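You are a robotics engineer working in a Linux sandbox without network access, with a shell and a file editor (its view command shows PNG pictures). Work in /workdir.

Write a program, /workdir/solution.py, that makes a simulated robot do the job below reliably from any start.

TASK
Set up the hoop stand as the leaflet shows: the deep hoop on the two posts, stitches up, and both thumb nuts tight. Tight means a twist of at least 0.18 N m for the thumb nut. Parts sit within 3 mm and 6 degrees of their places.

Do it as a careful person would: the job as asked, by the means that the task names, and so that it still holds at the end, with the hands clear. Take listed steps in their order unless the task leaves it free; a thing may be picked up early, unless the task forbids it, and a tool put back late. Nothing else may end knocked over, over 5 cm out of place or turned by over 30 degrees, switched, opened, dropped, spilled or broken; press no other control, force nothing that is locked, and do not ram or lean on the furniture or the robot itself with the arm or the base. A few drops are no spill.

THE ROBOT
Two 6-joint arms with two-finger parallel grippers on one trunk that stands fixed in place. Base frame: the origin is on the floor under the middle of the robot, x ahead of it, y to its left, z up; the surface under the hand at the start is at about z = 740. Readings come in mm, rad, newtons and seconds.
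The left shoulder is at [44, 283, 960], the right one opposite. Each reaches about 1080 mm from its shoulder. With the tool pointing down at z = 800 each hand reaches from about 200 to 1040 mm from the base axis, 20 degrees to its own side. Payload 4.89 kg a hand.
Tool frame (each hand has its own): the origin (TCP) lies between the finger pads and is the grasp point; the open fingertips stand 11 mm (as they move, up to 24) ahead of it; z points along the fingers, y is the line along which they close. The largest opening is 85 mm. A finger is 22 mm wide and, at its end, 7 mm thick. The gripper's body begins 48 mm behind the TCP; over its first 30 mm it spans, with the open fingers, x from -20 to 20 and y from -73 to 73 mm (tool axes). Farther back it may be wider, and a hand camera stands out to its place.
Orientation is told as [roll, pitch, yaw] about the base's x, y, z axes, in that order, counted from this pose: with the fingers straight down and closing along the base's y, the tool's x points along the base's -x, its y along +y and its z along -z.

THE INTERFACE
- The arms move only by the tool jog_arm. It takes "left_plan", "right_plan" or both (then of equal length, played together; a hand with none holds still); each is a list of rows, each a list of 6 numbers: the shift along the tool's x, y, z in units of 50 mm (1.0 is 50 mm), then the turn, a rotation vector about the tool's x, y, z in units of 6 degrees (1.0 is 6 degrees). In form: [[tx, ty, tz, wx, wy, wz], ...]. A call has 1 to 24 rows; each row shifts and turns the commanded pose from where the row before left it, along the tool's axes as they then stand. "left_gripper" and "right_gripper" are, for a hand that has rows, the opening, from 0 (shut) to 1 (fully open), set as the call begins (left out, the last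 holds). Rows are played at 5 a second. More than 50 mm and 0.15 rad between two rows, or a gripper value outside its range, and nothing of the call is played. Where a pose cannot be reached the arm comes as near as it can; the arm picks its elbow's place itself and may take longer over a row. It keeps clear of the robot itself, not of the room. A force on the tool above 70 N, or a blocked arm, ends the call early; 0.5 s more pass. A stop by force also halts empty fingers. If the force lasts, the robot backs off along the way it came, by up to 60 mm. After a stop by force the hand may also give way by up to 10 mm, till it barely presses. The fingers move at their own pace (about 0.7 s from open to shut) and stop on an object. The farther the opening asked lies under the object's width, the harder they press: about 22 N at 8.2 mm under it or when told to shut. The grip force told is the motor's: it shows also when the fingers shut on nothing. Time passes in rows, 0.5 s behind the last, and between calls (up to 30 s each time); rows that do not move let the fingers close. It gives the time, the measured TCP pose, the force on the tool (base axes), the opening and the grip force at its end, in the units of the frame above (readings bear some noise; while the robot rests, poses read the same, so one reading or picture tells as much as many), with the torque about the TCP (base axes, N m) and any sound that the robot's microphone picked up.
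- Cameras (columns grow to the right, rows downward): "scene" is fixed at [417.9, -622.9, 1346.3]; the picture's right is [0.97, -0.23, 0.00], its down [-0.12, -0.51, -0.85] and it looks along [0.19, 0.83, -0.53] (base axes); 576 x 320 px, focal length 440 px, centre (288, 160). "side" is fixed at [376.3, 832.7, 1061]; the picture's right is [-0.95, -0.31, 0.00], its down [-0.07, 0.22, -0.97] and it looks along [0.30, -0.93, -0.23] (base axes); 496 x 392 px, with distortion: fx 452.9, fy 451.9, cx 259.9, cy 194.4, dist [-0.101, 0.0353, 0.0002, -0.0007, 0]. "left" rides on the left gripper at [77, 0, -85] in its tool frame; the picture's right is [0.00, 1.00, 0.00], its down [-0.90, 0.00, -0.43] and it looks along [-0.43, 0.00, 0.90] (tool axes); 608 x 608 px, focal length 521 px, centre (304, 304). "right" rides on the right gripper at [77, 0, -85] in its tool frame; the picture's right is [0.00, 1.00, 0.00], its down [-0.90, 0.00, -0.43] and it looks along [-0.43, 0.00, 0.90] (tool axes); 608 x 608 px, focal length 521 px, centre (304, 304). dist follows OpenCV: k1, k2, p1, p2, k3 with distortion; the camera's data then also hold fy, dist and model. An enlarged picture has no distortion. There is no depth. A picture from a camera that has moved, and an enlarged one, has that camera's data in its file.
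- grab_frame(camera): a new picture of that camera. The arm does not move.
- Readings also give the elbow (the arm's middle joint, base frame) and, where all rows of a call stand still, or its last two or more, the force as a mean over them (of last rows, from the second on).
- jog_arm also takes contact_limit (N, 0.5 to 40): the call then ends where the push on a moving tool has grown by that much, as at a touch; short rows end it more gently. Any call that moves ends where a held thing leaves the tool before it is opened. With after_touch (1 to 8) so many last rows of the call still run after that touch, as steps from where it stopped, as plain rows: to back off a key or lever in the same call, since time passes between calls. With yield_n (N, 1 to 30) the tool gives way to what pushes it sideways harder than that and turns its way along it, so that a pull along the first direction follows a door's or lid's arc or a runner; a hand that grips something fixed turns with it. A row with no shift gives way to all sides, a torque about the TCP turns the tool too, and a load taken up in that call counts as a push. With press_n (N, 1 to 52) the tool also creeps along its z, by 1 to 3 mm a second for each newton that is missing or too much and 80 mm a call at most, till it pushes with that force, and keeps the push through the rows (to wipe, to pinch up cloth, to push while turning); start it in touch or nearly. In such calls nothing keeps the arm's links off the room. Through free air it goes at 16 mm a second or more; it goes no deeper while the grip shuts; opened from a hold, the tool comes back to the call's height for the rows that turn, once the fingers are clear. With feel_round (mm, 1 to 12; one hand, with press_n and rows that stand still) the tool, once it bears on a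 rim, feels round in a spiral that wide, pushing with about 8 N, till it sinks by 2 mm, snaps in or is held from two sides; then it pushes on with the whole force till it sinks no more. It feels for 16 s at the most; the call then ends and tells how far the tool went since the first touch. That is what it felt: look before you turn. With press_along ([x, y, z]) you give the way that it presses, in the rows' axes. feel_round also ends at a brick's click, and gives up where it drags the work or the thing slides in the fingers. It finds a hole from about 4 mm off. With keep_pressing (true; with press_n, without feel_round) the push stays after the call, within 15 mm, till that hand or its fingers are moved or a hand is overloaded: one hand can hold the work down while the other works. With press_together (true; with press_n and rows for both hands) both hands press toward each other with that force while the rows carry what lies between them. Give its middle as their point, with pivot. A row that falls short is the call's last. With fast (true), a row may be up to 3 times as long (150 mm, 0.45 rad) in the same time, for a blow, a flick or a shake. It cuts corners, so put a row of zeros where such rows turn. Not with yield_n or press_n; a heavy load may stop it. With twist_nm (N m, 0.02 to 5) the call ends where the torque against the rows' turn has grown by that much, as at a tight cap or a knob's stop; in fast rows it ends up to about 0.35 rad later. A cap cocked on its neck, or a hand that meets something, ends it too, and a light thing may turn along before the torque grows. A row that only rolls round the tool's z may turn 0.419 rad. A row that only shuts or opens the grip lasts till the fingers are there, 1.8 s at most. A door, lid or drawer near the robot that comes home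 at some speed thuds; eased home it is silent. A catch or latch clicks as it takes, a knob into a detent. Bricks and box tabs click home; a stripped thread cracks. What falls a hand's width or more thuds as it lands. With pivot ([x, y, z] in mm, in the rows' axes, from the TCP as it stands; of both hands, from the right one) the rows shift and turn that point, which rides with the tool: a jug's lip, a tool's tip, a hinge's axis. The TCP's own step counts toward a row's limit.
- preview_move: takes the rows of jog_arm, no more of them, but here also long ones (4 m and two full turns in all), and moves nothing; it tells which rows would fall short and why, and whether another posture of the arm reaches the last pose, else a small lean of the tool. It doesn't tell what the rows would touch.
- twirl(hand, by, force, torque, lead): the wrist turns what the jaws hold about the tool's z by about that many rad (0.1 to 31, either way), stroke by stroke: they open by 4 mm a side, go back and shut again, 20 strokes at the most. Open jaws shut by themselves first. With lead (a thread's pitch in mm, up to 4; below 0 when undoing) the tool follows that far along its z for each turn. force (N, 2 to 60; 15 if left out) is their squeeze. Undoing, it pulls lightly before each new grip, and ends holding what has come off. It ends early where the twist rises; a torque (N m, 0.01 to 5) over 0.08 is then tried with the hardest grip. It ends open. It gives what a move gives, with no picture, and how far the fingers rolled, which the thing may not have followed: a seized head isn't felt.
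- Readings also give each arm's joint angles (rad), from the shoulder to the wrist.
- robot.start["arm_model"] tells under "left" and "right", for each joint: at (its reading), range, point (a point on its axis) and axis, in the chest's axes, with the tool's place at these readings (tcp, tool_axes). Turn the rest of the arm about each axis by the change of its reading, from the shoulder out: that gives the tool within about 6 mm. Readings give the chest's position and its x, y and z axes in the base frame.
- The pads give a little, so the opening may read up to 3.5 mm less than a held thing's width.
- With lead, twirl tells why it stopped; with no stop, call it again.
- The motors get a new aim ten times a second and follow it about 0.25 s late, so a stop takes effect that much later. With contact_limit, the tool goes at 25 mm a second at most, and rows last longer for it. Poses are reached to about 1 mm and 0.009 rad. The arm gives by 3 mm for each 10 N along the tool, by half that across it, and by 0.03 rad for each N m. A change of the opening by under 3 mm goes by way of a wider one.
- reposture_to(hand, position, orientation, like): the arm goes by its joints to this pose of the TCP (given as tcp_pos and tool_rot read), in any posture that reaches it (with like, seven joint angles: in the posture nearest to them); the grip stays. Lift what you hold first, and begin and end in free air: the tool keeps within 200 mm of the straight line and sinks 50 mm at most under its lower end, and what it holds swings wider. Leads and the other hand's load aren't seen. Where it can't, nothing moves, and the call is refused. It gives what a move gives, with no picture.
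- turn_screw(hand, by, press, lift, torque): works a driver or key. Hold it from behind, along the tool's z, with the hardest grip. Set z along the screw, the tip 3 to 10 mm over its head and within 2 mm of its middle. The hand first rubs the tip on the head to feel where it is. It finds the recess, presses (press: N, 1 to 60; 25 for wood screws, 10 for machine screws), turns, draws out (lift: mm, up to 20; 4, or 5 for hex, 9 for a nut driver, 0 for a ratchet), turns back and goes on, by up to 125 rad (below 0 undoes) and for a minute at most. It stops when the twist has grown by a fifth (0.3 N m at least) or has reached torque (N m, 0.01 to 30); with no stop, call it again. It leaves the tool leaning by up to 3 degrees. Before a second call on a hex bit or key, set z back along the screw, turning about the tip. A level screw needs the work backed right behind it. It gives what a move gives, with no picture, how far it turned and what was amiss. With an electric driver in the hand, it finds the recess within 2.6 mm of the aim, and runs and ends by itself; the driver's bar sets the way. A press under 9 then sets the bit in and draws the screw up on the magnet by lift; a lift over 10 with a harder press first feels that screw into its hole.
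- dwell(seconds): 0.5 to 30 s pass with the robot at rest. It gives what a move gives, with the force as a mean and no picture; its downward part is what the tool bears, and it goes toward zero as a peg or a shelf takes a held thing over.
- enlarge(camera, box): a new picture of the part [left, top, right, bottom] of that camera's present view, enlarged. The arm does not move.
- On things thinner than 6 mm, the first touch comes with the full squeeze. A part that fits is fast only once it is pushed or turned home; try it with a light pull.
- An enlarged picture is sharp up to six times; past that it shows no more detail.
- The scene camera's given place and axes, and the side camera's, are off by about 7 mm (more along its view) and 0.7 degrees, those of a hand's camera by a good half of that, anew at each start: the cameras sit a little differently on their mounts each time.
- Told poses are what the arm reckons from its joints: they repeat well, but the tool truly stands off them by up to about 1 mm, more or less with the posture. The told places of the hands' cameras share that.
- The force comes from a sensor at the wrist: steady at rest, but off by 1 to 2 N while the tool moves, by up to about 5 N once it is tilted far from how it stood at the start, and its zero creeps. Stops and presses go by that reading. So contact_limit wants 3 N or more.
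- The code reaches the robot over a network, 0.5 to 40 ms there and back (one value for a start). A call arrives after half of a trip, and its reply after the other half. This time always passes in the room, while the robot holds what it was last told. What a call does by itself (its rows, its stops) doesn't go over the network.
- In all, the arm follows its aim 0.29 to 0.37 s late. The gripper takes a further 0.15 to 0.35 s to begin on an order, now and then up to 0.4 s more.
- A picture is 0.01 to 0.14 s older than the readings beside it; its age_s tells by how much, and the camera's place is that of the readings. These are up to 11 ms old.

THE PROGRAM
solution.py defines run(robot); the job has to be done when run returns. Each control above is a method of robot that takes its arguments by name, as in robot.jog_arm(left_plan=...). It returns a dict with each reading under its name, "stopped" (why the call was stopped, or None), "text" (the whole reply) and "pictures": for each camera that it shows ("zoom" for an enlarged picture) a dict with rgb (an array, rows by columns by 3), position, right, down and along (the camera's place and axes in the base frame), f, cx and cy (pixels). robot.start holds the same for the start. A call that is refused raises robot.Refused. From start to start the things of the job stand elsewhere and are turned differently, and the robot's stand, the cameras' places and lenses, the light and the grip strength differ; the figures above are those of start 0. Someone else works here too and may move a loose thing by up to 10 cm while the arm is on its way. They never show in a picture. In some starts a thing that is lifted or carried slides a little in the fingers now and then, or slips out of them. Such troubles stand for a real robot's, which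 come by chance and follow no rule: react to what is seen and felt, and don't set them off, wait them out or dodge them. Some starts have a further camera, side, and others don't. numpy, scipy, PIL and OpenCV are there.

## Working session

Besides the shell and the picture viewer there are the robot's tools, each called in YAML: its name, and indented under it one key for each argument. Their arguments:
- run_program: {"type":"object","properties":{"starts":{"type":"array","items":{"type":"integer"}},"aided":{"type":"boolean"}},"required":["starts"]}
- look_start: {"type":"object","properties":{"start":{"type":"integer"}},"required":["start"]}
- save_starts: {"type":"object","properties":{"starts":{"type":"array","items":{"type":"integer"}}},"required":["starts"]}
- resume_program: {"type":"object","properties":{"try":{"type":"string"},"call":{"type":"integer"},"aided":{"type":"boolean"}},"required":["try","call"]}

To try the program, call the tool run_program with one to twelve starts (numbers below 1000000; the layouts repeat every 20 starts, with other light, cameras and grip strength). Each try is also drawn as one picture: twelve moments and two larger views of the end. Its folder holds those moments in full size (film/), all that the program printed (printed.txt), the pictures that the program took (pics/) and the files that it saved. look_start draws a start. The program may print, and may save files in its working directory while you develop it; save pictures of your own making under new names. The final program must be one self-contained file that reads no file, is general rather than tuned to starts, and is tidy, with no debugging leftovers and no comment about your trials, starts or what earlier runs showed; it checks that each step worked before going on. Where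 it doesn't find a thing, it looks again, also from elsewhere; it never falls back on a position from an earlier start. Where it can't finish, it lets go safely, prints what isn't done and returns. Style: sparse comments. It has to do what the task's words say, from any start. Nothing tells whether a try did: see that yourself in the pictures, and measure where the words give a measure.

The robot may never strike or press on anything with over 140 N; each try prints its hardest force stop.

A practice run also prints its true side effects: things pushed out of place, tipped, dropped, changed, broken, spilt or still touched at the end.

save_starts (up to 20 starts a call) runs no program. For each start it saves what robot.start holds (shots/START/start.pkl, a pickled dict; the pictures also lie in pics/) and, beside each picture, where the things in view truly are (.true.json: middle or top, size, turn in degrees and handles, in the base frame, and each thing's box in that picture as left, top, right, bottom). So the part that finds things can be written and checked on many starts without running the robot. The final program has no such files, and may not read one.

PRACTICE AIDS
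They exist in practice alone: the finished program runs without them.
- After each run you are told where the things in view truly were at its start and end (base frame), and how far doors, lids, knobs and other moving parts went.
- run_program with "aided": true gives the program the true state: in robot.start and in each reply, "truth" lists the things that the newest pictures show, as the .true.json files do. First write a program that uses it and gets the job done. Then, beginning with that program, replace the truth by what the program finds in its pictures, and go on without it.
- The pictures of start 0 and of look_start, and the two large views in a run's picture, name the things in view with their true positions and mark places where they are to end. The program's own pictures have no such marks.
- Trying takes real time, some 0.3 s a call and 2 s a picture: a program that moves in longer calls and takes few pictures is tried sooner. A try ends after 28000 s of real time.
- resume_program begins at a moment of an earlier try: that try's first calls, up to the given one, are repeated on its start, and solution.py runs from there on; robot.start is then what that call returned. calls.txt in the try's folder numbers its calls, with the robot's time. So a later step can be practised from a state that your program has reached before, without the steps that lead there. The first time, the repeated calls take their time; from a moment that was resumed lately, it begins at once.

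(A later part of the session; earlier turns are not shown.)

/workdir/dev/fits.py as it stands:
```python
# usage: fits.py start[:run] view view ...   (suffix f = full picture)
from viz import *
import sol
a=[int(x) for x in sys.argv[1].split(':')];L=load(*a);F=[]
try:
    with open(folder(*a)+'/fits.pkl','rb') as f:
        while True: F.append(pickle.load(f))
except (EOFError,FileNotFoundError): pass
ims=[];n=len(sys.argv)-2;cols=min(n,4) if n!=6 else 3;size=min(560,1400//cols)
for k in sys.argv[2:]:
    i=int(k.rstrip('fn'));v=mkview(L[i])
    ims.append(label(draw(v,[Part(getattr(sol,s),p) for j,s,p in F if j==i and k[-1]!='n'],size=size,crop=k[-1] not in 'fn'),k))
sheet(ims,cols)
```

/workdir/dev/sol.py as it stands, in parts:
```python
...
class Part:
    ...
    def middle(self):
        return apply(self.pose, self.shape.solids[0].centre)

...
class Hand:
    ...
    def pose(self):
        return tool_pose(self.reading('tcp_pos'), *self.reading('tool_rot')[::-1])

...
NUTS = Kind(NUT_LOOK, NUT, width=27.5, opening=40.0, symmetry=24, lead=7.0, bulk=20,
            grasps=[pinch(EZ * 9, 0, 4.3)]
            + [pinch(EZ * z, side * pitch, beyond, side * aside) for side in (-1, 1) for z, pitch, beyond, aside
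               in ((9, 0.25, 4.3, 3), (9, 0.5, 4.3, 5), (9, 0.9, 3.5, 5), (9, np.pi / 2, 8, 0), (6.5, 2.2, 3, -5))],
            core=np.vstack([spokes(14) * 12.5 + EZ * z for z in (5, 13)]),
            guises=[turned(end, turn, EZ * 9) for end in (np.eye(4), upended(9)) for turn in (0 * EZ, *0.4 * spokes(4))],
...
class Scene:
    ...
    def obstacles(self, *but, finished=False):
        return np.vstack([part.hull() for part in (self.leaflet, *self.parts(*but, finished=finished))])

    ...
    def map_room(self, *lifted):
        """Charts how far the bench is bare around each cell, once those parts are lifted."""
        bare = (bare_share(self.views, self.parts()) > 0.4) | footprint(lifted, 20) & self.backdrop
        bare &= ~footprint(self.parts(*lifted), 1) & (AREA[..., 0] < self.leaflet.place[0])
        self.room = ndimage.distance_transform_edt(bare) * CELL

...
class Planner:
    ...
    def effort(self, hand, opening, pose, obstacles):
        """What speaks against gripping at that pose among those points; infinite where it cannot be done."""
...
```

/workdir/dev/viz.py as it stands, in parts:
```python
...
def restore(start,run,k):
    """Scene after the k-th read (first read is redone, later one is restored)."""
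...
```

run_program:
  starts: [102,104,107,109,111,112,115,116]
  aided: true

```text
start 102: the program ran to its end; ended at 1137 s after 384 calls; force stops 0; side effects: none; picture: runs/023_start102/film.png
truly, at the start (base frame, mm): hoop stand base middle [700.0, 54.0, 755.0], turned 80.0 degrees; square post middle [475.0, 168.0, 803.0], turned -90.0 degrees; square post middle [475.0, 112.0, 803.0], turned -90.0 degrees; deep embroidery hoop middle [571.0, 317.0, 748.0], turned 0.0 degrees; thumb nut middle [547.0, 125.0, 747.0], turned -138.0 degrees; thumb nut middle [604.0, 127.0, 747.0], turned 27.0 degrees; notched arm middle [590.0, -119.0, 750.0], turned -180.0 degrees; notched arm middle [590.0, -177.0, 750.0], turned 180.0 degrees; red tape gun middle [614.0, 502.0, 769.0], turned 10.0 degrees; bearing ring middle [465.0, -260.0, 745.0], turned -90.0 degrees; swift foot middle [635.0, -345.0, 789.0], turned -90.0 degrees; bearing ring middle [465.0, -330.0, 745.0], turned -90.0 degrees; skein swift leaflet middle [884.0, -325.0, 873.0], turned -90.0 degrees; hoop stand leaflet middle [884.0, 170.0, 873.0], turned -90.0 degrees; swift knob middle [465.0, -403.0, 752.0], turned -90.0 degrees
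truly, at the end (base frame, mm): hoop stand base middle [700.0, 54.0, 755.0], turned 80.0 degrees; square post middle [577.0, 62.0, 752.0], turned -163.0 degrees; square post middle [686.0, -33.0, 813.0], turned -100.0 degrees; deep embroidery hoop middle [571.0, 317.0, 748.0], turned 0.0 degrees; thumb nut middle [540.0, 120.0, 747.0], turned -148.0 degrees; thumb nut middle [605.0, 127.0, 747.0], turned 27.0 degrees; swift peg middle [485.0, -525.0, 786.0], turned -90.0 degrees; swift peg middle [535.0, -525.0, 786.0], turned -90.0 degrees; swift peg middle [585.0, -525.0, 786.0], turned -90.0 degrees; swift knob middle [465.0, -403.0, 752.0], turned -90.0 degrees; swift peg middle [635.0, -525.0, 786.0], turned -90.0 degrees; bearing ring middle [465.0, -330.0, 745.0], turned -90.0 degrees; red tape gun middle [614.0, 502.0, 769.0], turned 10.0 degrees; brown carton right bottom flap middle [490.0, 680.0, 744.0], turned to -0.0 degrees (shut 90.0, open 0.0); bearing ring middle [465.0, -260.0, 745.0], turned -90.0 degrees; brown carton back bottom flap middle [486.0, 710.0, 751.0], turned to 0.0 degrees (shut 90.0, open 0.0)
truly, parts that move: brown carton right bottom flap turns from 90 (shut) to 0 (open) degrees: -0 at the start, -0 to -0 on the way, -0 at the end; brown carton back bottom flap turns from 90 (shut) to 0 (open) degrees: 0 at the start, 0 to 0 on the way, 0 at the end; brown carton right wall turns from 90 (shut) to 0 (open) degrees: 2 at the start, 2 to 2 on the way, 2 at the end; brown carton back wall turns from 90 (shut) to 0 (open) degrees: 178 at the start, 178 to 178 on the way, 178 at the end; brown carton back top flap turns from 90 (shut) to 0 (open) degrees: 0 at the start, 0 to 0 on the way, 0 at the end; brown carton right top flap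 turns from 90 (shut) to 0 (open) degrees: -0 at the start, -0 to -0 on the way, -0 at the end
Setback: the left hand was made to drop it.
Setback: the post had to be slid clear.
Setback: the post had to be slid clear.
Setback: the stand is not where it was.
Setback: the stand is not where it was.
Setback: the stand is not where it was.
Setback: the stand is not where it was.
Not done: a post is not in its place.
Not done: a hoop is not in its place.
Not done: a thumb nut is not in its place.
Not done: a thumb nut is not in its place.

start 104: the program ran to its end; ended at 1952 s after 781 calls; force stops 0; side effects: none; picture: runs/023_start104/film.png
truly, at the start (base frame, mm): hoop stand base middle [601.0, -12.0, 755.0], turned 49.0 degrees; square post middle [425.0, 118.0, 803.0], turned -90.0 degrees; square post middle [425.0, 62.0, 803.0], turned -90.0 degrees; deep embroidery hoop middle [582.0, 206.0, 748.0], turned 3.0 degrees; thumb nut middle [436.0, -120.0, 747.0], turned 18.0 degrees; thumb nut middle [393.0, -16.0, 747.0], turned -129.0 degrees; notched arm middle [540.0, -227.0, 750.0], turned 180.0 degrees; notched arm middle [540.0, -169.0, 750.0], turned -180.0 degrees; swift foot middle [585.0, -395.0, 789.0], turned -90.0 degrees; skein swift leaflet middle [834.0, -375.0, 873.0], turned -90.0 degrees; bearing ring middle [415.0, -310.0, 745.0], turned -90.0 degrees; red tape gun middle [564.0, 452.0, 769.0], turned 10.0 degrees; hoop stand leaflet middle [834.0, 120.0, 873.0], turned -90.0 degrees
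truly, at the end (base frame, mm): hoop stand base middle [601.0, -12.0, 755.0], turned 49.0 degrees; square post middle [658.0, 54.0, 813.0], turned 138.0 degrees; square post middle [543.0, -78.0, 813.0], turned -133.0 degrees; deep embroidery hoop middle [597.0, -9.0, 863.0], turned 49.0 degrees; thumb nut middle [543.0, -78.0, 883.0], turned -18.0 degrees; thumb nut middle [658.0, 54.0, 883.0], turned 151.0 degrees; swift peg middle [435.0, -575.0, 786.0], turned -90.0 degrees; swift peg middle [485.0, -575.0, 786.0], turned -90.0 degrees; swift peg middle [535.0, -575.0, 786.0], turned -90.0 degrees; swift knob middle [415.0, -453.0, 752.0], turned -90.0 degrees; swift peg middle [585.0, -575.0, 786.0], turned -90.0 degrees; red tape gun middle [564.0, 452.0, 769.0], turned 10.0 degrees; bearing ring middle [415.0, -380.0, 745.0], turned -90.0 degrees; brown carton right bottom flap middle [440.0, 630.0, 744.0], turned to -0.0 degrees (shut 90.0, open 0.0); swift foot middle [585.0, -395.0, 789.0], turned -90.0 degrees; brown carton back bottom flap middle [436.0, 660.0, 751.0], turned to 0.0 degrees (shut 90.0, open 0.0)
truly, parts that move: brown carton right bottom flap turns from 90 (shut) to 0 (open) degrees: -0 at the start, -0 to -0 on the way, -0 at the end; brown carton back bottom flap turns from 90 (shut) to 0 (open) degrees: 0 at the start, 0 to 0 on the way, 0 at the end; brown carton right wall turns from 90 (shut) to 0 (open) degrees: 2 at the start, 2 to 2 on the way, 2 at the end; brown carton back wall turns from 90 (shut) to 0 (open) degrees: 178 at the start, 178 to 178 on the way, 178 at the end; brown carton back top flap turns from 90 (shut) to 0 (open) degrees: 0 at the start, 0 to 0 on the way, 0 at the end; brown carton front bottom flap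 turns from 90 (shut) to 0 (open) degrees: 0 at the start, 0 to 0 on the way, 0 at the end; brown carton right top flap turns from 90 (shut) to 0 (open) degrees: -0 at the start, -0 to -0 on the way, -0 at the end
Setback: the left hand was made to drop it.
Setback: the post is not where it was.
Setback: jog_arm was refused: row 1 steps farther than a row can; nothing moved.
Setback: the right hand was made to drop it.
Setback: the thumb nut had to be slid clear.
Setback: the thumb nut had to be slid clear.
Setback: the thumb nut had to be slid clear.
Setback: a thumb nut was not found.
The hoop stand is set up.

start 107: the program ran to its end; ended at 1061 s after 414 calls; force stops 0; side effects: none; picture: runs/023_start107/film.png
truly, at the start (base frame, mm): hoop stand base middle [692.0, -129.0, 755.0], turned -31.0 degrees; square post middle [525.0, 18.0, 803.0], turned -90.0 degrees; square post middle [525.0, -38.0, 803.0], turned -90.0 degrees; deep embroidery hoop middle [642.0, 147.0, 748.0], turned -19.0 degrees; thumb nut middle [588.0, 13.0, 747.0], turned -16.0 degrees; thumb nut middle [526.0, -101.0, 747.0], turned -92.0 degrees; swift foot middle [685.0, -495.0, 789.0], turned -90.0 degrees; notched arm middle [640.0, -327.0, 750.0], turned -180.0 degrees; bearing ring middle [515.0, -480.0, 745.0], turned -90.0 degrees; bearing ring middle [515.0, -410.0, 745.0], turned -90.0 degrees; swift knob middle [515.0, -553.0, 752.0], turned -90.0 degrees; swift peg middle [635.0, -675.0, 786.0], turned -90.0 degrees; swift peg middle [685.0, -675.0, 786.0], turned -90.0 degrees; swift peg middle [585.0, -675.0, 786.0], turned -90.0 degrees; notched arm middle [640.0, -269.0, 750.0], turned -180.0 degrees; swift peg middle [535.0,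 -675.0, 786.0], turned -90.0 degrees
truly, at the end (base frame, mm): hoop stand base middle [692.0, -129.0, 755.0], turned -31.0 degrees; square post middle [616.0, -84.0, 813.0], turned -121.0 degrees; square post middle [768.0, -174.0, 813.0], turned 150.0 degrees; deep embroidery hoop middle [671.0, 22.0, 748.0], turned -24.0 degrees; thumb nut middle [588.0, 13.0, 747.0], turned -16.0 degrees; thumb nut middle [526.0, -101.0, 747.0], turned -92.0 degrees; bearing ring middle [515.0, -480.0, 745.0], turned -90.0 degrees; swift knob middle [515.0, -553.0, 752.0], turned -90.0 degrees; bearing ring middle [515.0, -410.0, 745.0], turned -90.0 degrees; brown carton back bottom flap middle [536.0, 560.0, 751.0], turned to 0.0 degrees (shut 90.0, open 0.0); brown carton right bottom flap middle [540.0, 530.0, 744.0], turned to -0.0 degrees (shut 90.0, open 0.0); swift peg middle [535.0, -675.0, 786.0], turned -90.0 degrees; swift peg middle [585.0, -675.0, 786.0], turned -90.0 degrees; brown carton right wall middle [620.0, 530.0, 744.0], turned to 2.0 degrees (shut 90.0, open 0.0); brown carton back wall middle [620.0, 560.0, 751.0], turned to 178.0 degrees (shut 90.0, open 0.0); swift peg middle [635.0, -675.0, 786.0], turned -90.0 degrees
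truly, parts that move: brown carton back bottom flap turns from 90 (shut) to 0 (open) degrees: 0 at the start, 0 to 0 on the way, 0 at the end; brown carton right bottom flap turns from 90 (shut) to 0 (open) degrees: -0 at the start, -0 to -0 on the way, -0 at the end; brown carton right wall turns from 90 (shut) to 0 (open) degrees: 2 at the start, 2 to 2 on the way, 2 at the end; brown carton back wall turns from 90 (shut) to 0 (open) degrees: 178 at the start, 178 to 178 on the way, 178 at the end; brown carton front bottom flap turns from 90 (shut) to 0 (open) degrees: 0 at the start, 0 to 0 on the way, 0 at the end; brown carton left bottom flap turns from 90 (shut) to 0 (open) degrees: 0 at the start, 0 to 0 on the way, 0 at the end; brown carton back top flap turns from 90 (shut) to 0 (open) degrees: 0 at the start, 0 to 0 on the way, 0 at the end; brown carton left wall turns from 90 (shut) to 0 (open) degrees: 2 at the start, 2 to 2 on the way, 2 at the end
Setback: the left hand was made to drop it.
Setback: a hoop was not found.
Setback: a hoop was not found.
Setback: a hoop was not found.
Setback: a hoop was not found.
Setback: a hoop was not found.
Not done: a hoop is not in its place.
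Not done: a thumb nut is not in its place.
Not done: a thumb nut is not in its place.

start 109: the program ran to its end; ended at 875 s after 355 calls; force stops 0; side effects: none; picture: runs/023_start109/film.png
truly, at the start (base frame, mm): hoop stand base middle [525.0, -53.0, 755.0], turned 17.0 degrees; square post middle [425.0, 118.0, 803.0], turned -90.0 degrees; square post middle [425.0, 62.0, 803.0], turned -90.0 degrees; deep embroidery hoop middle [563.0, 221.0, 748.0], turned -7.0 degrees; thumb nut middle [551.0, 76.0, 747.0], turned 67.0 degrees; thumb nut middle [683.0, 6.0, 747.0], turned 40.0 degrees; red tape gun middle [564.0, 452.0, 769.0], turned 10.0 degrees; notched arm middle [540.0, -169.0, 750.0], turned -180.0 degrees; notched arm middle [540.0, -227.0, 750.0], turned 180.0 degrees; bearing ring middle [415.0, -310.0, 745.0], turned -90.0 degrees; hoop stand leaflet middle [819.0, 111.0, 873.0], turned -90.0 degrees; swift foot middle [585.0, -395.0, 789.0], turned -90.0 degrees; bearing ring middle [415.0, -380.0, 745.0], turned -90.0 degrees; brown carton right top flap middle [600.0, 630.0, 744.0], turned to -0.0 degrees (shut 90.0, open 0.0); brown carton back top flap middle [604.0, 660.0, 751.0], turned to 0.0 degrees (shut 90.0, open 0.0); swift knob middle [415.0, -453.0, 752.0], turned -90.0 degrees
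truly, at the end (base frame, mm): hoop stand base middle [525.0, -53.0, 755.0], turned 17.0 degrees; square post middle [441.0, -78.0, 813.0], turned -166.0 degrees; square post middle [610.0, -27.0, 813.0], turned 15.0 degrees; deep embroidery hoop middle [524.0, -48.0, 863.0], turned 17.0 degrees; thumb nut middle [610.0, -27.0, 883.0], turned -25.0 degrees; thumb nut middle [441.0, -78.0, 883.0], turned -85.0 degrees; swift peg middle [435.0, -575.0, 786.0], turned -90.0 degrees; swift peg middle [485.0, -575.0, 786.0], turned -90.0 degrees; swift peg middle [535.0, -575.0, 786.0], turned -90.0 degrees; swift knob middle [415.0, -453.0, 752.0], turned -90.0 degrees; swift peg middle [585.0, -575.0, 786.0], turned -90.0 degrees; bearing ring middle [415.0, -380.0, 745.0], turned -90.0 degrees; red tape gun middle [564.0, 452.0, 769.0], turned 10.0 degrees; brown carton right bottom flap middle [440.0, 630.0, 744.0], turned to -0.0 degrees (shut 90.0, open 0.0); swift foot middle [585.0, -395.0, 789.0], turned -90.0 degrees; bearing ring middle [415.0, -310.0, 745.0], turned -90.0 degrees
truly, parts that move: brown carton right top flap turns from 90 (shut) to 0 (open) degrees: -0 at the start, -0 to -0 on the way, -0 at the end; brown carton back top flap turns from 90 (shut) to 0 (open) degrees: 0 at the start, 0 to 0 on the way, 0 at the end; brown carton right bottom flap turns from 90 (shut) to 0 (open) degrees: -0 at the start, -0 to -0 on the way, -0 at the end; brown carton back bottom flap turns from 90 (shut) to 0 (open) degrees: 0 at the start, 0 to 0 on the way, 0 at the end; brown carton right wall turns from 90 (shut) to 0 (open) degrees: 2 at the start, 2 to 2 on the way, 2 at the end; brown carton back wall turns from 90 (shut) to 0 (open) degrees: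 178 at the start, 178 to 178 on the way, 178 at the end; brown carton front bottom flap turns from 90 (shut) to 0 (open) degrees: 0 at the start, 0 to 0 on the way, 0 at the end
Setback: the hoop is not where it was.
Setback: the left hand was made to drop it.
Setback: the right hand was made to drop it.
Setback: the left hand was made to drop it.
The hoop stand is set up.

start 111: the program ran to its end; ended at 1195 s after 467 calls; force stops 0; side effects: none; picture: runs/023_start111/film.png
truly, at the start (base frame, mm): hoop stand base middle [664.0, 16.0, 755.0], turned 131.0 degrees; square post middle [475.0, 118.0, 803.0], turned -90.0 degrees; square post middle [475.0, 62.0, 803.0], turned -90.0 degrees; deep embroidery hoop middle [634.0, 257.0, 748.0], turned 9.0 degrees; thumb nut middle [517.0, 131.0, 747.0], turned 18.0 degrees; thumb nut middle [448.0, -120.0, 747.0], turned 62.0 degrees; notched arm middle [590.0, -169.0, 750.0], turned -180.0 degrees; notched arm middle [590.0, -227.0, 750.0], turned 180.0 degrees; red tape gun middle [614.0, 452.0, 769.0], turned 10.0 degrees; bearing ring middle [465.0, -310.0, 745.0], turned -90.0 degrees; bearing ring middle [465.0, -380.0, 745.0], turned -90.0 degrees; swift foot middle [635.0, -395.0, 789.0], turned -90.0 degrees; hoop stand leaflet middle [884.0, 120.0, 873.0], turned -90.0 degrees; swift knob middle [465.0, -453.0, 752.0], turned -90.0 degrees
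truly, at the end (base frame, mm): hoop stand base middle [664.0, 16.0, 755.0], turned 131.0 degrees; square post middle [607.0, 82.0, 813.0], turned 41.0 degrees; square post middle [721.0, -50.0, 813.0], turned -49.0 degrees; deep embroidery hoop middle [687.0, 167.0, 748.0], turned -15.0 degrees; thumb nut middle [517.0, 131.0, 747.0], turned 19.0 degrees; thumb nut middle [448.0, -120.0, 747.0], turned 62.0 degrees; swift peg middle [485.0, -575.0, 786.0], turned -90.0 degrees; swift peg middle [535.0, -575.0, 786.0], turned -90.0 degrees; swift knob middle [465.0, -453.0, 752.0], turned -90.0 degrees; swift peg middle [585.0, -575.0, 786.0], turned -90.0 degrees; bearing ring middle [465.0, -380.0, 745.0], turned -90.0 degrees; swift peg middle [635.0, -575.0, 786.0], turned -90.0 degrees; brown carton right bottom flap middle [490.0, 630.0, 744.0], turned to -0.0 degrees (shut 90.0, open 0.0); red tape gun middle [614.0, 452.0, 769.0], turned 10.0 degrees; bearing ring middle [465.0, -310.0, 745.0], turned -90.0 degrees; brown carton back bottom flap middle [486.0, 660.0, 751.0], turned to 0.0 degrees (shut 90.0, open 0.0)
truly, parts that move: brown carton right bottom flap turns from 90 (shut) to 0 (open) degrees: -0 at the start, -0 to -0 on the way, -0 at the end; brown carton back bottom flap turns from 90 (shut) to 0 (open) degrees: 0 at the start, 0 to 0 on the way, 0 at the end; brown carton right wall turns from 90 (shut) to 0 (open) degrees: 2 at the start, 2 to 2 on the way, 2 at the end; brown carton back wall turns from 90 (shut) to 0 (open) degrees: 178 at the start, 178 to 178 on the way, 178 at the end; brown carton back top flap turns from 90 (shut) to 0 (open) degrees: 0 at the start, 0 to 0 on the way, 0 at the end; brown carton right top flap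 turns from 90 (shut) to 0 (open) degrees: -0 at the start, -0 to -0 on the way, -0 at the end
Setback: the left hand was made to drop it.
Setback: the left hand was made to drop it.
Setback: a hoop was not found.
Setback: a hoop was not found.
Setback: a hoop was not found.
Setback: a hoop was not found.
Setback: a hoop was not found.
Not done: a hoop is not in its place.
Not done: a thumb nut is not in its place.
Not done: a thumb nut is not in its place.

start 112: the program ran to its end; ended at 986 s after 364 calls; force stops 0; side effects: none; picture: runs/023_start112/film.png
truly, at the start (base frame, mm): hoop stand base middle [658.0, 51.0, 755.0], turned -85.0 degrees; square post middle [575.0, 118.0, 803.0], turned -90.0 degrees; square post middle [575.0, 62.0, 803.0], turned -90.0 degrees; deep embroidery hoop middle [708.0, 260.0, 748.0], turned -1.0 degrees; thumb nut middle [813.0, -44.0, 747.0], turned -14.0 degrees; thumb nut middle [557.0, -16.0, 747.0], turned -27.0 degrees; bearing ring middle [565.0, -310.0, 745.0], turned -90.0 degrees; notched arm middle [690.0, -169.0, 750.0], turned -180.0 degrees; notched arm middle [690.0, -227.0, 750.0], turned 180.0 degrees; bearing ring middle [565.0, -380.0, 745.0], turned -90.0 degrees; swift knob middle [565.0, -453.0, 752.0], turned -90.0 degrees; red tape gun middle [714.0, 452.0, 769.0], turned 10.0 degrees; swift foot middle [735.0, -395.0, 789.0], turned -90.0 degrees
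truly, at the end (base frame, mm): 
truly, parts that move: brown carton right bottom flap turns from 90 (shut) to 0 (open) degrees: -0 at the start, -0 to -0 on the way, -0 at the end; brown carton back bottom flap turns from 90 (shut) to 0 (open) degrees: 0 at the start, 0 to 0 on the way, 0 at the end; brown carton back wall turns from 90 (shut) to 0 (open) degrees: 178 at the start, 178 to 178 on the way, 178 at the end; brown carton back top flap turns from 90 (shut) to 0 (open) degrees: 0 at the start, 0 to 0 on the way, 0 at the end; brown carton right top flap turns from 90 (shut) to 0 (open) degrees: -0 at the start, -0 to -0 on the way, -0 at the end; brown carton right wall turns from 90 (shut) to 0 (open) degrees: 2 at the start, 2 to 2 on the way, 2 at the end
Setback: the post does not sit in the fingers as it should.
Setback: the left hand was made to drop it.
Setback: the left hand was made to drop it.
Setback: the thumb nut had to be slid clear.
Setback: the thumb nut is not where it was.
Setback: the thumb nut had to be slid clear.
Setback: the thumb nut had to be slid clear.
Not done: a hoop is not in its place.
Not done: a thumb nut is not in its place.
Not done: a thumb nut is not in its place.

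start 115: the program crashed; ended at 523 s after 232 calls; force stops 0; side effects: hs nut1 was dropped, not set down; hs hoop was dropped, not set down; picture: runs/023_start115/film.png
truly, at the start (base frame, mm): hoop stand base middle [694.0, 3.0, 755.0], turned -106.0 degrees; square post middle [475.0, 68.0, 803.0], turned -90.0 degrees; square post middle [475.0, 12.0, 803.0], turned -90.0 degrees; deep embroidery hoop middle [600.0, 210.0, 748.0], turned 0.0 degrees; thumb nut middle [546.0, -37.0, 747.0], turned 19.0 degrees; thumb nut middle [523.0, -109.0, 747.0], turned -74.0 degrees; notched arm middle [590.0, -219.0, 750.0], turned -180.0 degrees; notched arm middle [590.0, -277.0, 750.0], turned 180.0 degrees; red tape gun middle [614.0, 402.0, 769.0], turned 10.0 degrees; bearing ring middle [465.0, -360.0, 745.0], turned -90.0 degrees; swift foot middle [635.0, -445.0, 789.0], turned -90.0 degrees; bearing ring middle [465.0, -430.0, 745.0], turned -90.0 degrees; swift knob middle [465.0, -503.0, 752.0], turned -90.0 degrees; skein swift leaflet middle [884.0, -425.0, 873.0], turned -90.0 degrees; hoop stand leaflet middle [884.0, 70.0, 873.0], turned -90.0 degrees; brown carton right wall middle [570.0, 580.0, 744.0], turned to 2.0 degrees (shut 90.0, open 0.0)
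truly, at the end (base frame, mm): hoop stand base middle [694.0, 3.0, 755.0], turned -106.0 degrees; square post middle [671.0, -82.0, 813.0], turned -106.0 degrees; square post middle [718.0, 87.0, 813.0], turned -106.0 degrees; deep embroidery hoop middle [699.0, 2.0, 863.0], turned -106.0 degrees; thumb nut middle [671.0, -82.0, 883.0], turned 68.0 degrees; thumb nut middle [643.0, -132.0, 747.0], turned -9.0 degrees; notched arm middle [590.0, -219.0, 750.0], turned -180.0 degrees; notched arm middle [590.0, -277.0, 750.0], turned 180.0 degrees; hoop stand leaflet middle [884.0, 70.0, 873.0], turned -90.0 degrees; brown carton right bottom flap middle [490.0, 580.0, 744.0], turned to -0.0 degrees (shut 90.0, open 0.0); brown carton back bottom flap middle [486.0, 610.0, 751.0], turned to 0.0 degrees (shut 90.0, open 0.0); brown carton right wall middle [570.0, 580.0, 744.0], turned to 2.0 degrees (shut 90.0, open 0.0); brown carton back wall middle [570.0, 610.0, 751.0], turned to 178.0 degrees (shut 90.0, open 0.0); red tape gun middle [614.0, 402.0, 769.0], turned 10.0 degrees; bearing ring middle [465.0, -360.0, 745.0], turned -90.0 degrees; brown carton back top flap middle [654.0, 610.0, 751.0], turned to 0.0 degrees (shut 90.0, open 0.0)
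truly, parts that move: brown carton right wall turns from 90 (shut) to 0 (open) degrees: 2 at the start, 2 to 2 on the way, 2 at the end; brown carton right bottom flap turns from 90 (shut) to 0 (open) degrees: -0 at the start, -0 to -0 on the way, -0 at the end; brown carton back bottom flap turns from 90 (shut) to 0 (open) degrees: 0 at the start, 0 to 0 on the way, 0 at the end; brown carton back wall turns from 90 (shut) to 0 (open) degrees: 178 at the start, 178 to 178 on the way, 178 at the end; brown carton back top flap turns from 90 (shut) to 0 (open) degrees: 0 at the start, 0 to 0 on the way, 0 at the end; brown carton front bottom flap turns from 90 (shut) to 0 (open) degrees: 0 at the start, 0 to 0 on the way, 0 at the end; brown carton left bottom flap turns from 90 (shut) to 0 (open) degrees: 0 at the start, 0 to 0 on the way, 0 at the end; brown carton left wall turns from 90 (shut) to 0 (open) degrees: 2 at the start, 2 to 2 on the way, 2 at the end
Setback: the left hand was made to drop it.
Setback: the right hand was made to drop it.
Traceback (most recent call last):
  File "solution.py", line 1616, in run
    Job(robot).run()
    ~~~~~~~~~~~~~~^^
  File "solution.py", line 1739, in _run1
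    _run0(self); note('PEAK MB', _rs.getrusage(_rs.RUSAGE_SELF).ru_maxrss // 1024, 'cpu', int(_tm.process_time()))
    ~~~~~^^^^^^
  File "solution.py", line 1599, in run
    self.work()
    ~~~~~~~~~^^
  File "solution.py", line 1578, in work
    self.fill(slot)
    ~~~~~~~~~^^^^^^
  File "solution.py", line 1685, in g
    try: r = f(*a, **k)
             ~^^^^^^^^^
  File "solution.py", line 1519, in fill
    goal = self.lower_onto(hand, slot)
  File "solution.py", line 1685, in g
    try: r = f(*a, **k)
             ~^^^^^^^^^
  File "solution.py", line 1498, in lower_onto
    hand.watch_load(view, scene.parts())
    ~~~~~~~~~~~~~~~^^^^^^^^^^^^^^^^^^^^^
  File "solution.py", line 1685, in g
    try: r = f(*a, **k)
             ~^^^^^^^^^
  File "solution.py", line 919, in watch_load
    turns = np.outer(ticks(0.25, 1.2 / norm(load.hull() - pads[:3, 3]).max()), tool[:3, 1])
                                            ^^^^^^^^^
AttributeError: 'NoneType' object has no attribute 'hull'

start 116: the program ran to its end; ended at 1096 s after 439 calls; force stops 0; side effects: none; picture: runs/023_start116/film.png
truly, at the start (base frame, mm): hoop stand base middle [724.0, -74.0, 755.0], turned -78.0 degrees; square post middle [525.0, 18.0, 803.0], turned -90.0 degrees; square post middle [525.0, -38.0, 803.0], turned -90.0 degrees; deep embroidery hoop middle [604.0, 172.0, 748.0], turned 0.0 degrees; thumb nut middle [598.0, -79.0, 747.0], turned 53.0 degrees; thumb nut middle [620.0, 0.0, 747.0], turned 0.0 degrees; notched arm middle [640.0, -327.0, 750.0], turned 180.0 degrees; notched arm middle [640.0, -269.0, 750.0], turned -180.0 degrees; bearing ring middle [515.0, -410.0, 745.0], turned -90.0 degrees; bearing ring middle [515.0, -480.0,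 745.0], turned -90.0 degrees; swift foot middle [685.0, -495.0, 789.0], turned -90.0 degrees; swift knob middle [515.0, -553.0, 752.0], turned -90.0 degrees; red tape gun middle [664.0, 352.0, 769.0], turned 10.0 degrees; hoop stand leaflet middle [915.0, 19.0, 873.0], turned -88.0 degrees; swift peg middle [535.0, -675.0, 786.0], turned -90.0 degrees; swift peg middle [585.0, -675.0, 786.0], turned -90.0 degrees
truly, at the end (base frame, mm): hoop stand base middle [724.0, -74.0, 755.0], turned -78.0 degrees; square post middle [742.0, -160.0, 813.0], turned 100.0 degrees; square post middle [706.0, 12.0, 813.0], turned -171.0 degrees; deep embroidery hoop middle [729.0, -73.0, 863.0], turned -78.0 degrees; thumb nut middle [742.0, -160.0, 883.0], turned 70.0 degrees; thumb nut middle [706.0, 12.0, 883.0], turned -36.0 degrees; bearing ring middle [515.0, -480.0, 745.0], turned -90.0 degrees; swift knob middle [515.0, -553.0, 752.0], turned -90.0 degrees; bearing ring middle [515.0, -410.0, 745.0], turned -90.0 degrees; brown carton back bottom flap middle [536.0, 560.0, 751.0], turned to 0.0 degrees (shut 90.0, open 0.0); brown carton right bottom flap middle [540.0, 530.0, 744.0], turned to -0.0 degrees (shut 90.0, open 0.0); swift peg middle [535.0, -675.0, 786.0], turned -90.0 degrees; swift peg middle [585.0, -675.0, 786.0], turned -90.0 degrees; brown carton right wall middle [620.0, 530.0, 744.0], turned to 2.0 degrees (shut 90.0, open 0.0); brown carton back wall middle [620.0, 560.0, 751.0], turned to 178.0 degrees (shut 90.0, open 0.0); swift peg middle [635.0, -675.0, 786.0], turned -90.0 degrees
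truly, parts that move: brown carton back bottom flap turns from 90 (shut) to 0 (open) degrees: 0 at the start, 0 to 0 on the way, 0 at the end; brown carton right bottom flap turns from 90 (shut) to 0 (open) degrees: -0 at the start, -0 to -0 on the way, -0 at the end; brown carton right wall turns from 90 (shut) to 0 (open) degrees: 2 at the start, 2 to 2 on the way, 2 at the end; brown carton back wall turns from 90 (shut) to 0 (open) degrees: 178 at the start, 178 to 178 on the way, 178 at the end; brown carton left bottom flap turns from 90 (shut) to 0 (open) degrees: 0 at the start, 0 to 0 on the way, 0 at the end; brown carton back top flap turns from 90 (shut) to 0 (open) degrees: 0 at the start, 0 to 0 on the way, 0 at the end; brown carton left wall turns from 90 (shut) to 0 (open) degrees: 2 at the start, 2 to 2 on the way, 2 at the end
Setback: the right hand was made to drop it.
Setback: the post does not sit in the fingers as it should.
Setback: the right hand was made to drop it.
Setback: the left hand was made to drop it.
Setback: the right hand was stopped in row 6 (right hand): the held thing left the tool; the commanded pose is now the measured one.
Setback: the thumb nut did not stay in its place.
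The hoop stand is set up.
```

```bash
cd /workdir; grep PEAK runs/023*/log.txt
```

```text
runs/023_start102/log.txt:PEAK MB 374 cpu 386
runs/023_start104/log.txt:PEAK MB 421 cpu 587
runs/023_start107/log.txt:PEAK MB 440 cpu 348
runs/023_start109/log.txt:PEAK MB 386 cpu 257
runs/023_start111/log.txt:PEAK MB 432 cpu 387
runs/023_start112/log.txt:PEAK MB 401 cpu 363
runs/023_start116/log.txt:PEAK MB 375 cpu 316
```

```bash
cd /workdir; dev/lg 023_start107 150 | sed -n 4,10p; echo; dev/lg 023_start111 150 | sed -n 8,16p; echo; dev/lg 023_start102 150 | sed -n 3,26p; echo; dev/lg 023_start112 150 | sed -n 2,40p
```

```text
> take  hoop h[640,142,739] [4 from 11]
!! DROP hoop [604 -23 940]
< read 11000 TRUE
< strays 933@[665,19,759]
< identify  v48 h[668,16,739] r[-0.002,-0.002,-0.416] [0.93 1.   0.97 1.  ] lost 1
< strays 942@[668,19,758]
< identify  v61 h[668,16,739] [0.93 0.99 0.97 1.  ] lost 1

> take  post p[540,85,752] r[-1.571,0,2.92] [4 from 41]
> take  hoop h[634,252,740] [4 from 11]
!! DROP hoop [610 143 908]
< read 11000 TRUE
< strays 909@[686,164,757]
< identify  v63 h[686,162,739] r[0.002,0.005,2.879] [0.91 0.99 0.97 1.  ] lost 1
< strays 879@[691,164,756]
< identify  v76 h[686,162,740] [0.92 0.98 0.97 1.  ] lost 1
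!! fill a hoop was not found 

!! DROP post [631   39 885 ]
< read 00000 TRUE post [566,161,757] y-163 t90
< strays 1083@[568,150,769]
< identify  v36 p[578,118,756] r[-1.565,-0.863,0.285] [0.91 0.99] lost 0
> take  post p[474,112,760] [4 from 8.495]
< detour ([4 from inf],None)  
< drag (left,[566,159,801],[15,-88,0])  
!! shift the post had to be slid clear 
< read 10000 TRUE post [577,106,752] y-161 t90
< strays 829@[578,102,767]
< identify  v55 p[591,64,752] r[0.239,1.564,2.138] [0.83 0.96] lost 0
< detour ([4 from inf],None)  
< drag (left,[577,104,791],[-0,-60,0])  
!! shift the post had to be slid clear 
< read 10000 TRUE post [578,51,752] y-162 t90
< strays 720@[580,43,762]
< identify  v68 p[591,9.4,751] r[0.799,1.558,2.686] [0.82 0.86] lost 0
> take  post p[591,9.4,752] r[-1.257,-1.571,0] [4 from 38]
!! track the stand is not where it was v75 b[700,54,769] [ nan 0.37  nan  nan]
< read 10000 TRUE post [578,55,752] y-162 t90
< strays 891@[580,49,768]
< identify  v84 p[591,13,751] r[-1.877,1.571,0] [0.81 0.88] lost 0
> take  post p[591,13,752] r[-1.877,1.571,0] [4 from 38]
!! track the stand is not where it was v91 b[699,52,769] [nan nan nan nan]

> take  post p[575,61,760] [4 from 8.883]
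!! watch_load the post does not sit in the fingers as it should v28 p[664,-12,812] r[0.007,0.273,-1.476] [0.35  nan 0.78  nan]
< read 00000 TRUE post [568,26,768] y90 t92
< strays 678@[566,12,773] 36@[926,204,867] 45@[779,245,768]
< identify  v37 p[572,52,767] r[1.727,1.571,0] [0.43 0.89] lost 0
< identify  v37 t[581,44,797] r[1.901,0.127,-1.704] [0.34 0.16 0.28] lost 1
< identify  v42 t[942,207,863] r[-2.158,0.158,1.498] [0.25 0.71] lost 1
< strays 44@[590,-173,766] 31@[780,248,765] 33@[628,253,767]
< identify  v55 t[590,-167,754] r[-1.238,0.664,-2.704] [0.27 0.32 0.6 ] lost 1
< identify  v60 t[779,237,764] r[-1.49,0.912,-0.083] [0.21 0.25 0.34] lost 1
> take  post p[574,117,760] [4 from 9.639]
> take  post p[572,52,767] r[1.727,1.571,0] [4 from 39]
> take  hoop h[708,254,740] [4 from 11]
!! DROP hoop [628 243 916]
< read 11000 TRUE
< detour ([4 from 7.126],[553,-19,740] z[0,0,1])  
> take  nut t[557,-17,740] [4 from 7.126]
!! DROP nut [588  35 806]
< read 11000 TRUE nut [587,5,747] y36 t180
< detour ([4 from inf],None)
< drag (left,[588,4.1,781],[-22,-19,0])  
!! shift the nut had to be slid clear 
< read 11000 TRUE
< detour ([4 from 45],[537,-6.8,753] z[-0.5,0.87,0])
> take  nut t[577,-6.9,754] r[3.142,-0,0] [4 from 45]
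!! take the nut is not where it was v106 t[578,-10,754] r[3.142,-0,-0.785] [0.06 0.07 0.    nan]
< read 11000 TRUE nut [557,-91,747] y49 t180
< detour ([4 from inf],None)
< drag (right,[557,-91,781],[10,28,0])  
!! shift the nut had to be slid clear 
< read 11000 TRUE
< detour ([4 from inf],None)
< drag (right,[564,-74,781],[0,30,0])  
!! shift the nut had to be slid clear 
PEAK MB 401 cpu 363
```

```bash
cd /workdir/dev; export OMP_NUM_THREADS=1; python3 fits.py 102:023 74f 75f 91f; cp v.png v1.png; python3 fits.py 112:023 28f 106f 115n; cp v.png v2.png; python3 -c "
from PIL import Image
a,b=Image.open('v1.png'),Image.open('v2.png');c=Image.new('RGB',(a.width,a.height+b.height));c.paste(a,(0,0));c.paste(b,(0,a.height));c.resize((1200,int(c.height*1200/c.width))).save('v.png')"; tail -5 ../runs/023_start112/log.txt | cut -c1-160; ./lg 023_start104 140 | sed -n 3,60p | grep -v -e 'lost 1' -e strays
```

```text
!! shift the thumb nut had to be slid clear 
  #362 jog_arm r 3 {'right_gripper': 0.47} t 981.5 [565.2, -44.6, 918.6] [0.002, 0.002, 0.522] F [0.0, 0.0, -0.3] T [-0.01, 0.02, 0.03] w 40.0 0.1  {'left_mean 
  #363 jog_arm r 16 {'right_gripper': 1.0} t 985.4 [430.4, -481.8, 1044.6] [0.012, 0.0, 0.002] F [-0.1, 0.5, 0.2] T [-0.07, 0.01, 0.01] w 85.3 0.1  
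  #364 jog_arm r 1 {} t 986.1 [429.2, -479.6, 1050.7] [-0.005, -0.007, 0.002] F [-0.5, 0.4, 0.0] T [-0.04, -0.04, 0.02] w 85.3 0.0  
PEAK MB 401 cpu 363
!! DROP post [496  78 877]
< read 00000 TRUE post [391,115,764] y180 t107
< identify  v36 p[430,104,770] r[-2.816,1.571,0] [0.39 0.86] lost 0
> take  post p[424,62,760] [4 from 8.324]
> take  post p[430,104,770] r[-2.816,1.571,0] [4 from 40]
!! take the post is not where it was v48 p[441,103,770] r[-0.209,-1.571,0] [0.23  nan 0.7   nan]
< read 10000 TRUE post [391,115,764] y180 t107
< identify  v57 p[431,106,776] r[2.933,-1.274,-3.141] [0.88 0.96] lost 0
< detour ([4 from 16],[456,288,752] z[-0.5,-0.87,0])  
> take  post p[431,106,776] r[2.933,-1.274,-3.141] [4 from 16]
> take  post p[456,288,752] r[1.047,-1.571,0] [4 from 37]
> take  hoop h[582,201,739] [4 from 11]
> take  nut t[435,-119,739] [4 from 6.737]
REFUSED jog_arm jog_arm was refused: row 1 steps farther than a row can; nothing moved
!! lower_onto jog_arm was refused: row 1 steps farther than a row can; nothing moved 
< read 11100 TRUE nut [444,-121,747] y34 t180
> take  nut t[391,-15,739] [4 from 6.912]
!! DROP nut [542  -77 959]
< read 11100 TRUE nut [444,-121,747] y34 t180
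< detour ([4 from inf],None)
< drag (right,[442,-120,781],[0,30,0])  
!! shift the nut had to be slid clear 
< read 11100 TRUE nut [445,-110,747] y33 t180
< detour ([4 from inf],None)
< drag (right,[444,-109,781],[-5.2094,29,0])  
!! shift the nut had to be slid clear 
< read 11100 TRUE
< detour ([4 from inf],None)
< drag (right,[445,-97,781],[-10,28,0])  
!! shift the nut had to be slid clear 
< read 11100 TRUE nut [444,-86,747] y32 t180
< detour ([4 from 44],[393,-50,753] z[0.5,0.87,0])
```

View /workdir/dev/v.png

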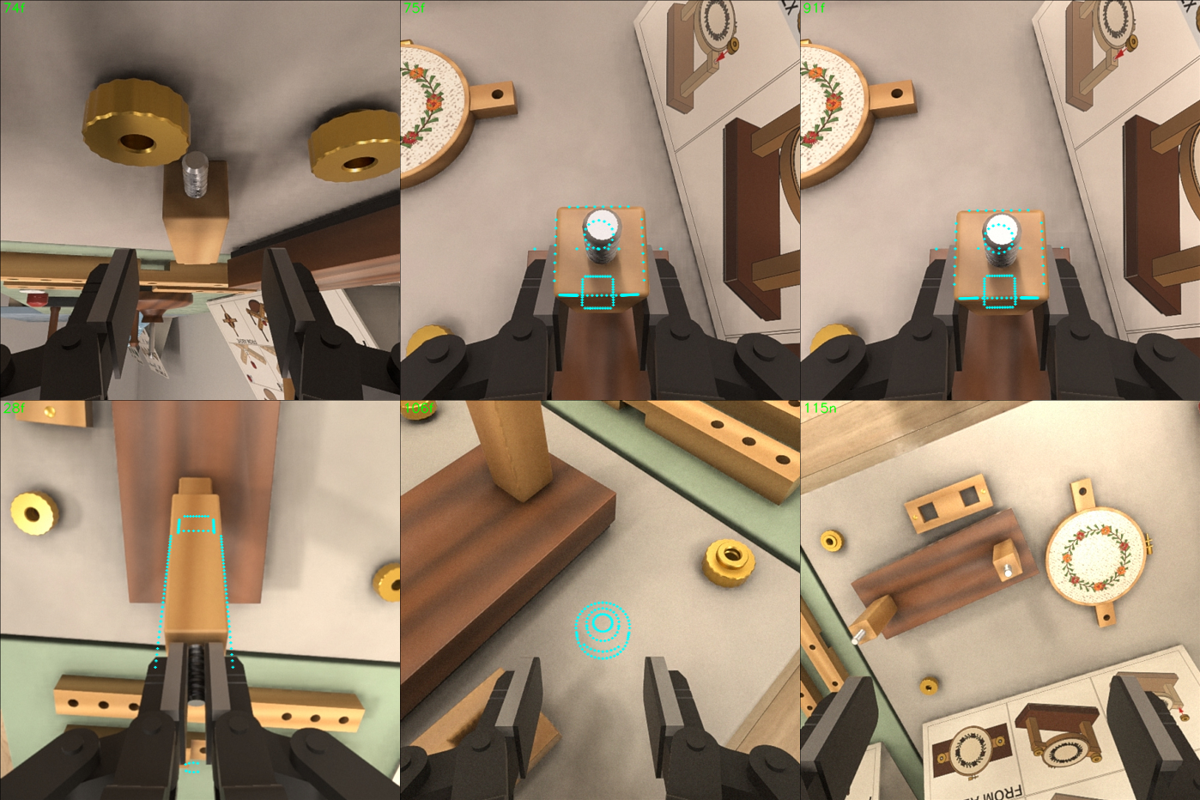

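```bash
cd /workdir/dev; export OMP_NUM_THREADS=1; grep -v '  view' ../runs/023_start104/log.txt | grep -B7 -A8 '^REFUSED' | cut -c1-210; grep -v '  view' ../runs/023_start104/log.txt | grep -A8 '^< drag' | sed -n 1,9p | cut -c1-170; cat > t16.py <<'EOF'
from viz import *
import sol
for st,run,k in ((104,23,5),(104,23,6),(112,23,5),(112,23,6)):
    sc,pl,L,last=restore(st,run,k)
    for p in sc.loose[NUTS]:
        if p.tilt<1: continue
        sc.map_room(p);ob=sc.obstacles(p);cl=sc.clutter
        for name,c in (('clutter',cl),('none',cl[:1]*0)):
            sc.clutter=c
            print(st,k,p.middle.round(),name,[sum(pl.effort(h,40,p.pose@t@g,ob)<np.inf for h in pl.hands for t in NUTS.turns) for g in NUTS.grasps])
        sc.clutter=cl
EOF
python3 t16.py | sed 's/np.int64//g'
```

```text
  #256 jog_arm r 8 {'contact_limit': 4.0} t 622.9 [435.5, -118.1, 767.4] [0.002, 0.002, 0.792] F [-0.2, 0.3, -1.2] T [-0.03, -0.03, 0.01] w 40.0 0.0  
  #257 jog_arm r 3 {'right_gripper': 0.0} t 624.7 [435.5, -118.1, 767.4] [0.002, 0.002, 0.792] F [0.5, 0.2, -0.7] T [-0.01, 0.06, 0.01] w 27.7 27.6  {'left_mean force': [-0.29, 0.0, -0.59], 'right_mean force': 
> lower_onto  right thumb nut-1
< route [4 from [436.3, -118.5, 858.1] z[-0.0, -0.0, -1.0]] [[436.0, -119.0, 858.0], [466.0, -170.0, 858.0], [543.0, -78.0, 930.0], [543.0, -78.0, 930.0]] 
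  #258 jog_arm r 6 {} t 627.9 [435.6, -118.3, 857.8] [0.002, 0.002, 0.792] F [0.1, 0.0, -1.6] T [0.01, 0.01, -0.01] w 27.7 27.9  
  #259 jog_arm r 4 {} t 629.3 [465.6, -170.4, 857.1] [0.002, 0.0, 0.792] F [0.3, -0.1, -0.2] T [0.02, 0.05, 0.0] w 0.0 22.4  
  #260 jog_arm r 4 {} t 630.1 [465.6, -170.2, 857.1] [0.002, 0.002, 0.792] F [0.1, -0.5, -1.0] T [0.07, 0.02, 0.0] w 0.0 22.2 STOP stopped in row 2 (right hand): the held thing left the tool; the commanded pose
REFUSED jog_arm jog_arm was refused: row 1 steps farther than a row can; nothing moved
!! lower_onto jog_arm was refused: row 1 steps farther than a row can; nothing moved 
  #261 jog_arm r 3 {'right_gripper': 0.47} t 632.1 [465.6, -170.2, 857.2] [0.002, 0.002, 0.792] F [0.1, -0.3, -0.8] T [0.06, 0.02, 0.0] w 40.0 0.0  {'left_mean force': [-0.23, 0.51, 0.58], 'right_mean force': [
> survey 
  #262 jog_arm r 5 {} t 633.8 [465.4, -170.2, 920.4] [0.0, 0.0, 0.792] F [0.2, -0.8, -1.0] T [0.11, 0.03, -0.02] w 40.0 0.1  
  #263 jog_arm r 13 {'right_gripper': 1.0} t 637.0 [555.1, -32.8, 1117.2] [0.002, 0.349, 0.002] F [-0.3, -0.1, -0.4] T [0.02, -0.02, 0.01] w 84.8 0.0  
  #265 jog_arm r 19 {'right_gripper': 1.0} t 641.5 [572.5, -0.4, 1108.9] [0.002, 0.15, 1.499] F [0.4, -0.9, -2.0] T [0.08, 0.02, 0.0] w 84.8 0.1  
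  #267 jog_arm r 18 {'right_gripper': 1.0} t 645.9 [581.5, 117.1, 1115.1] [-0.002, 0.258, 0.002] F [-0.1, 0.7, -0.4] T [-0.07, 0.0, 0.04] w 84.8 0.1  
  #269 jog_arm r 8 {'right_gripper': 1.0} t 648.2 [391.6, 17.5, 1078.1] [0.002, -0.101, 0.002] F [0.4, -1.1, -1.2] T [0.18, 0.03, 0.01] w 84.8 0.1  
< drag (right, [442.5, -120.3, 781.4] z[0.0, 0.0, -1.0], [0.0, 30.0, 0.0])  
  #370 jog_arm r 10 {'right_gripper': 0.0} t 920.4 [442.3, -119.6, 919.5] [-0.002, -0.005, 0.52] F [0.5, -0.2, -1.3] T [0.05, 0.07, 0.0] w 0.0 22.6  
  #371 jog_arm r 24 {'contact_limit': 4.0} t 925.9 [442.9, -119.7, 804.3] [-0.002, -0.003, 0.522] F [-0.1, -0.8, -0.6] T [0.12, -0.02, 0.02] w 0.0 22.6  
  #372 jog_arm r 3 {'contact_limit': 4.0} t 927.1 [442.9, -119.7, 789.6] [-0.002, -0.003, 0.522] F [-0.4, -1.0, 0.6] T [0.14, -0.07, 0.02] w 0.0 22.7  
  #373 jog_arm r 24 {'contact_limit': 4.0} t 930.7 [443.3, -119.5, 778.0] [-0.002, -0.003, 0.522] F [0.5, -0.6, 0.0] T [0.11, 0.04, 0.02] w 0.0 17.8 STOP stopped in row 1
  #374 jog_arm r 12 {'press_n': 5.0} t 933.8 [442.9, -90.1, 773.6] [-0.002, -0.003, 0.522] F [0.3, -0.8, -0.2] T [0.19, 0.01, 0.01] w 0.0 22.5  
  #375 jog_arm r 12 {} t 936.8 [442.4, -90.3, 919.5] [-0.002, -0.003, 0.522] F [0.2, -0.9, -1.2] T [0.13, 0.03, -0.01] w 0.0 22.4  
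!! shift the thumb nut had to be slid clear 
  #376 jog_arm r 3 {'right_gripper': 0.47} t 938.6 [442.4, -90.3, 919.5] [-0.002, -0.003, 0.522] F [0.2, -0.7, -1.5] T [0.1, 0.03, -0.01] w 40.0 0.1  {'left_mean force': 
104 5 [ 445.00 -109.00  745.00] clutter [0, 0, 0, 0, 0, (4), 0, 0, 0, 0, 0]
104 5 [ 445.00 -109.00  745.00] none [0, 0, 0, 0, 0, (11), 0, 0, 0, 0, 0]
104 6 [445.00 -97.00 745.00] clutter [0, 0, 0, 0, 0, (4), 0, 0, 0, 0, 0]
104 6 [445.00 -97.00 745.00] none [0, 0, 0, 0, 0, (10), 0, 0, 0, 0, 0]
112 5 [558.00 -92.00 745.00] clutter [0, 0, 0, 0, 0, (7), 0, 0, 0, 0, 0]
112 5 [558.00 -92.00 745.00] none [0, 0, 0, 0, 0, (13), 0, 0, 0, 0, 0]
112 6 [564.00 -75.00 745.00] clutter [0, 0, 0, 0, 0, (7), 0, 0, 0, 0, 0]
112 6 [564.00 -75.00 745.00] none [0, 0, 0, 0, 0, (12), 0, 0, 0, 0, 0]
```

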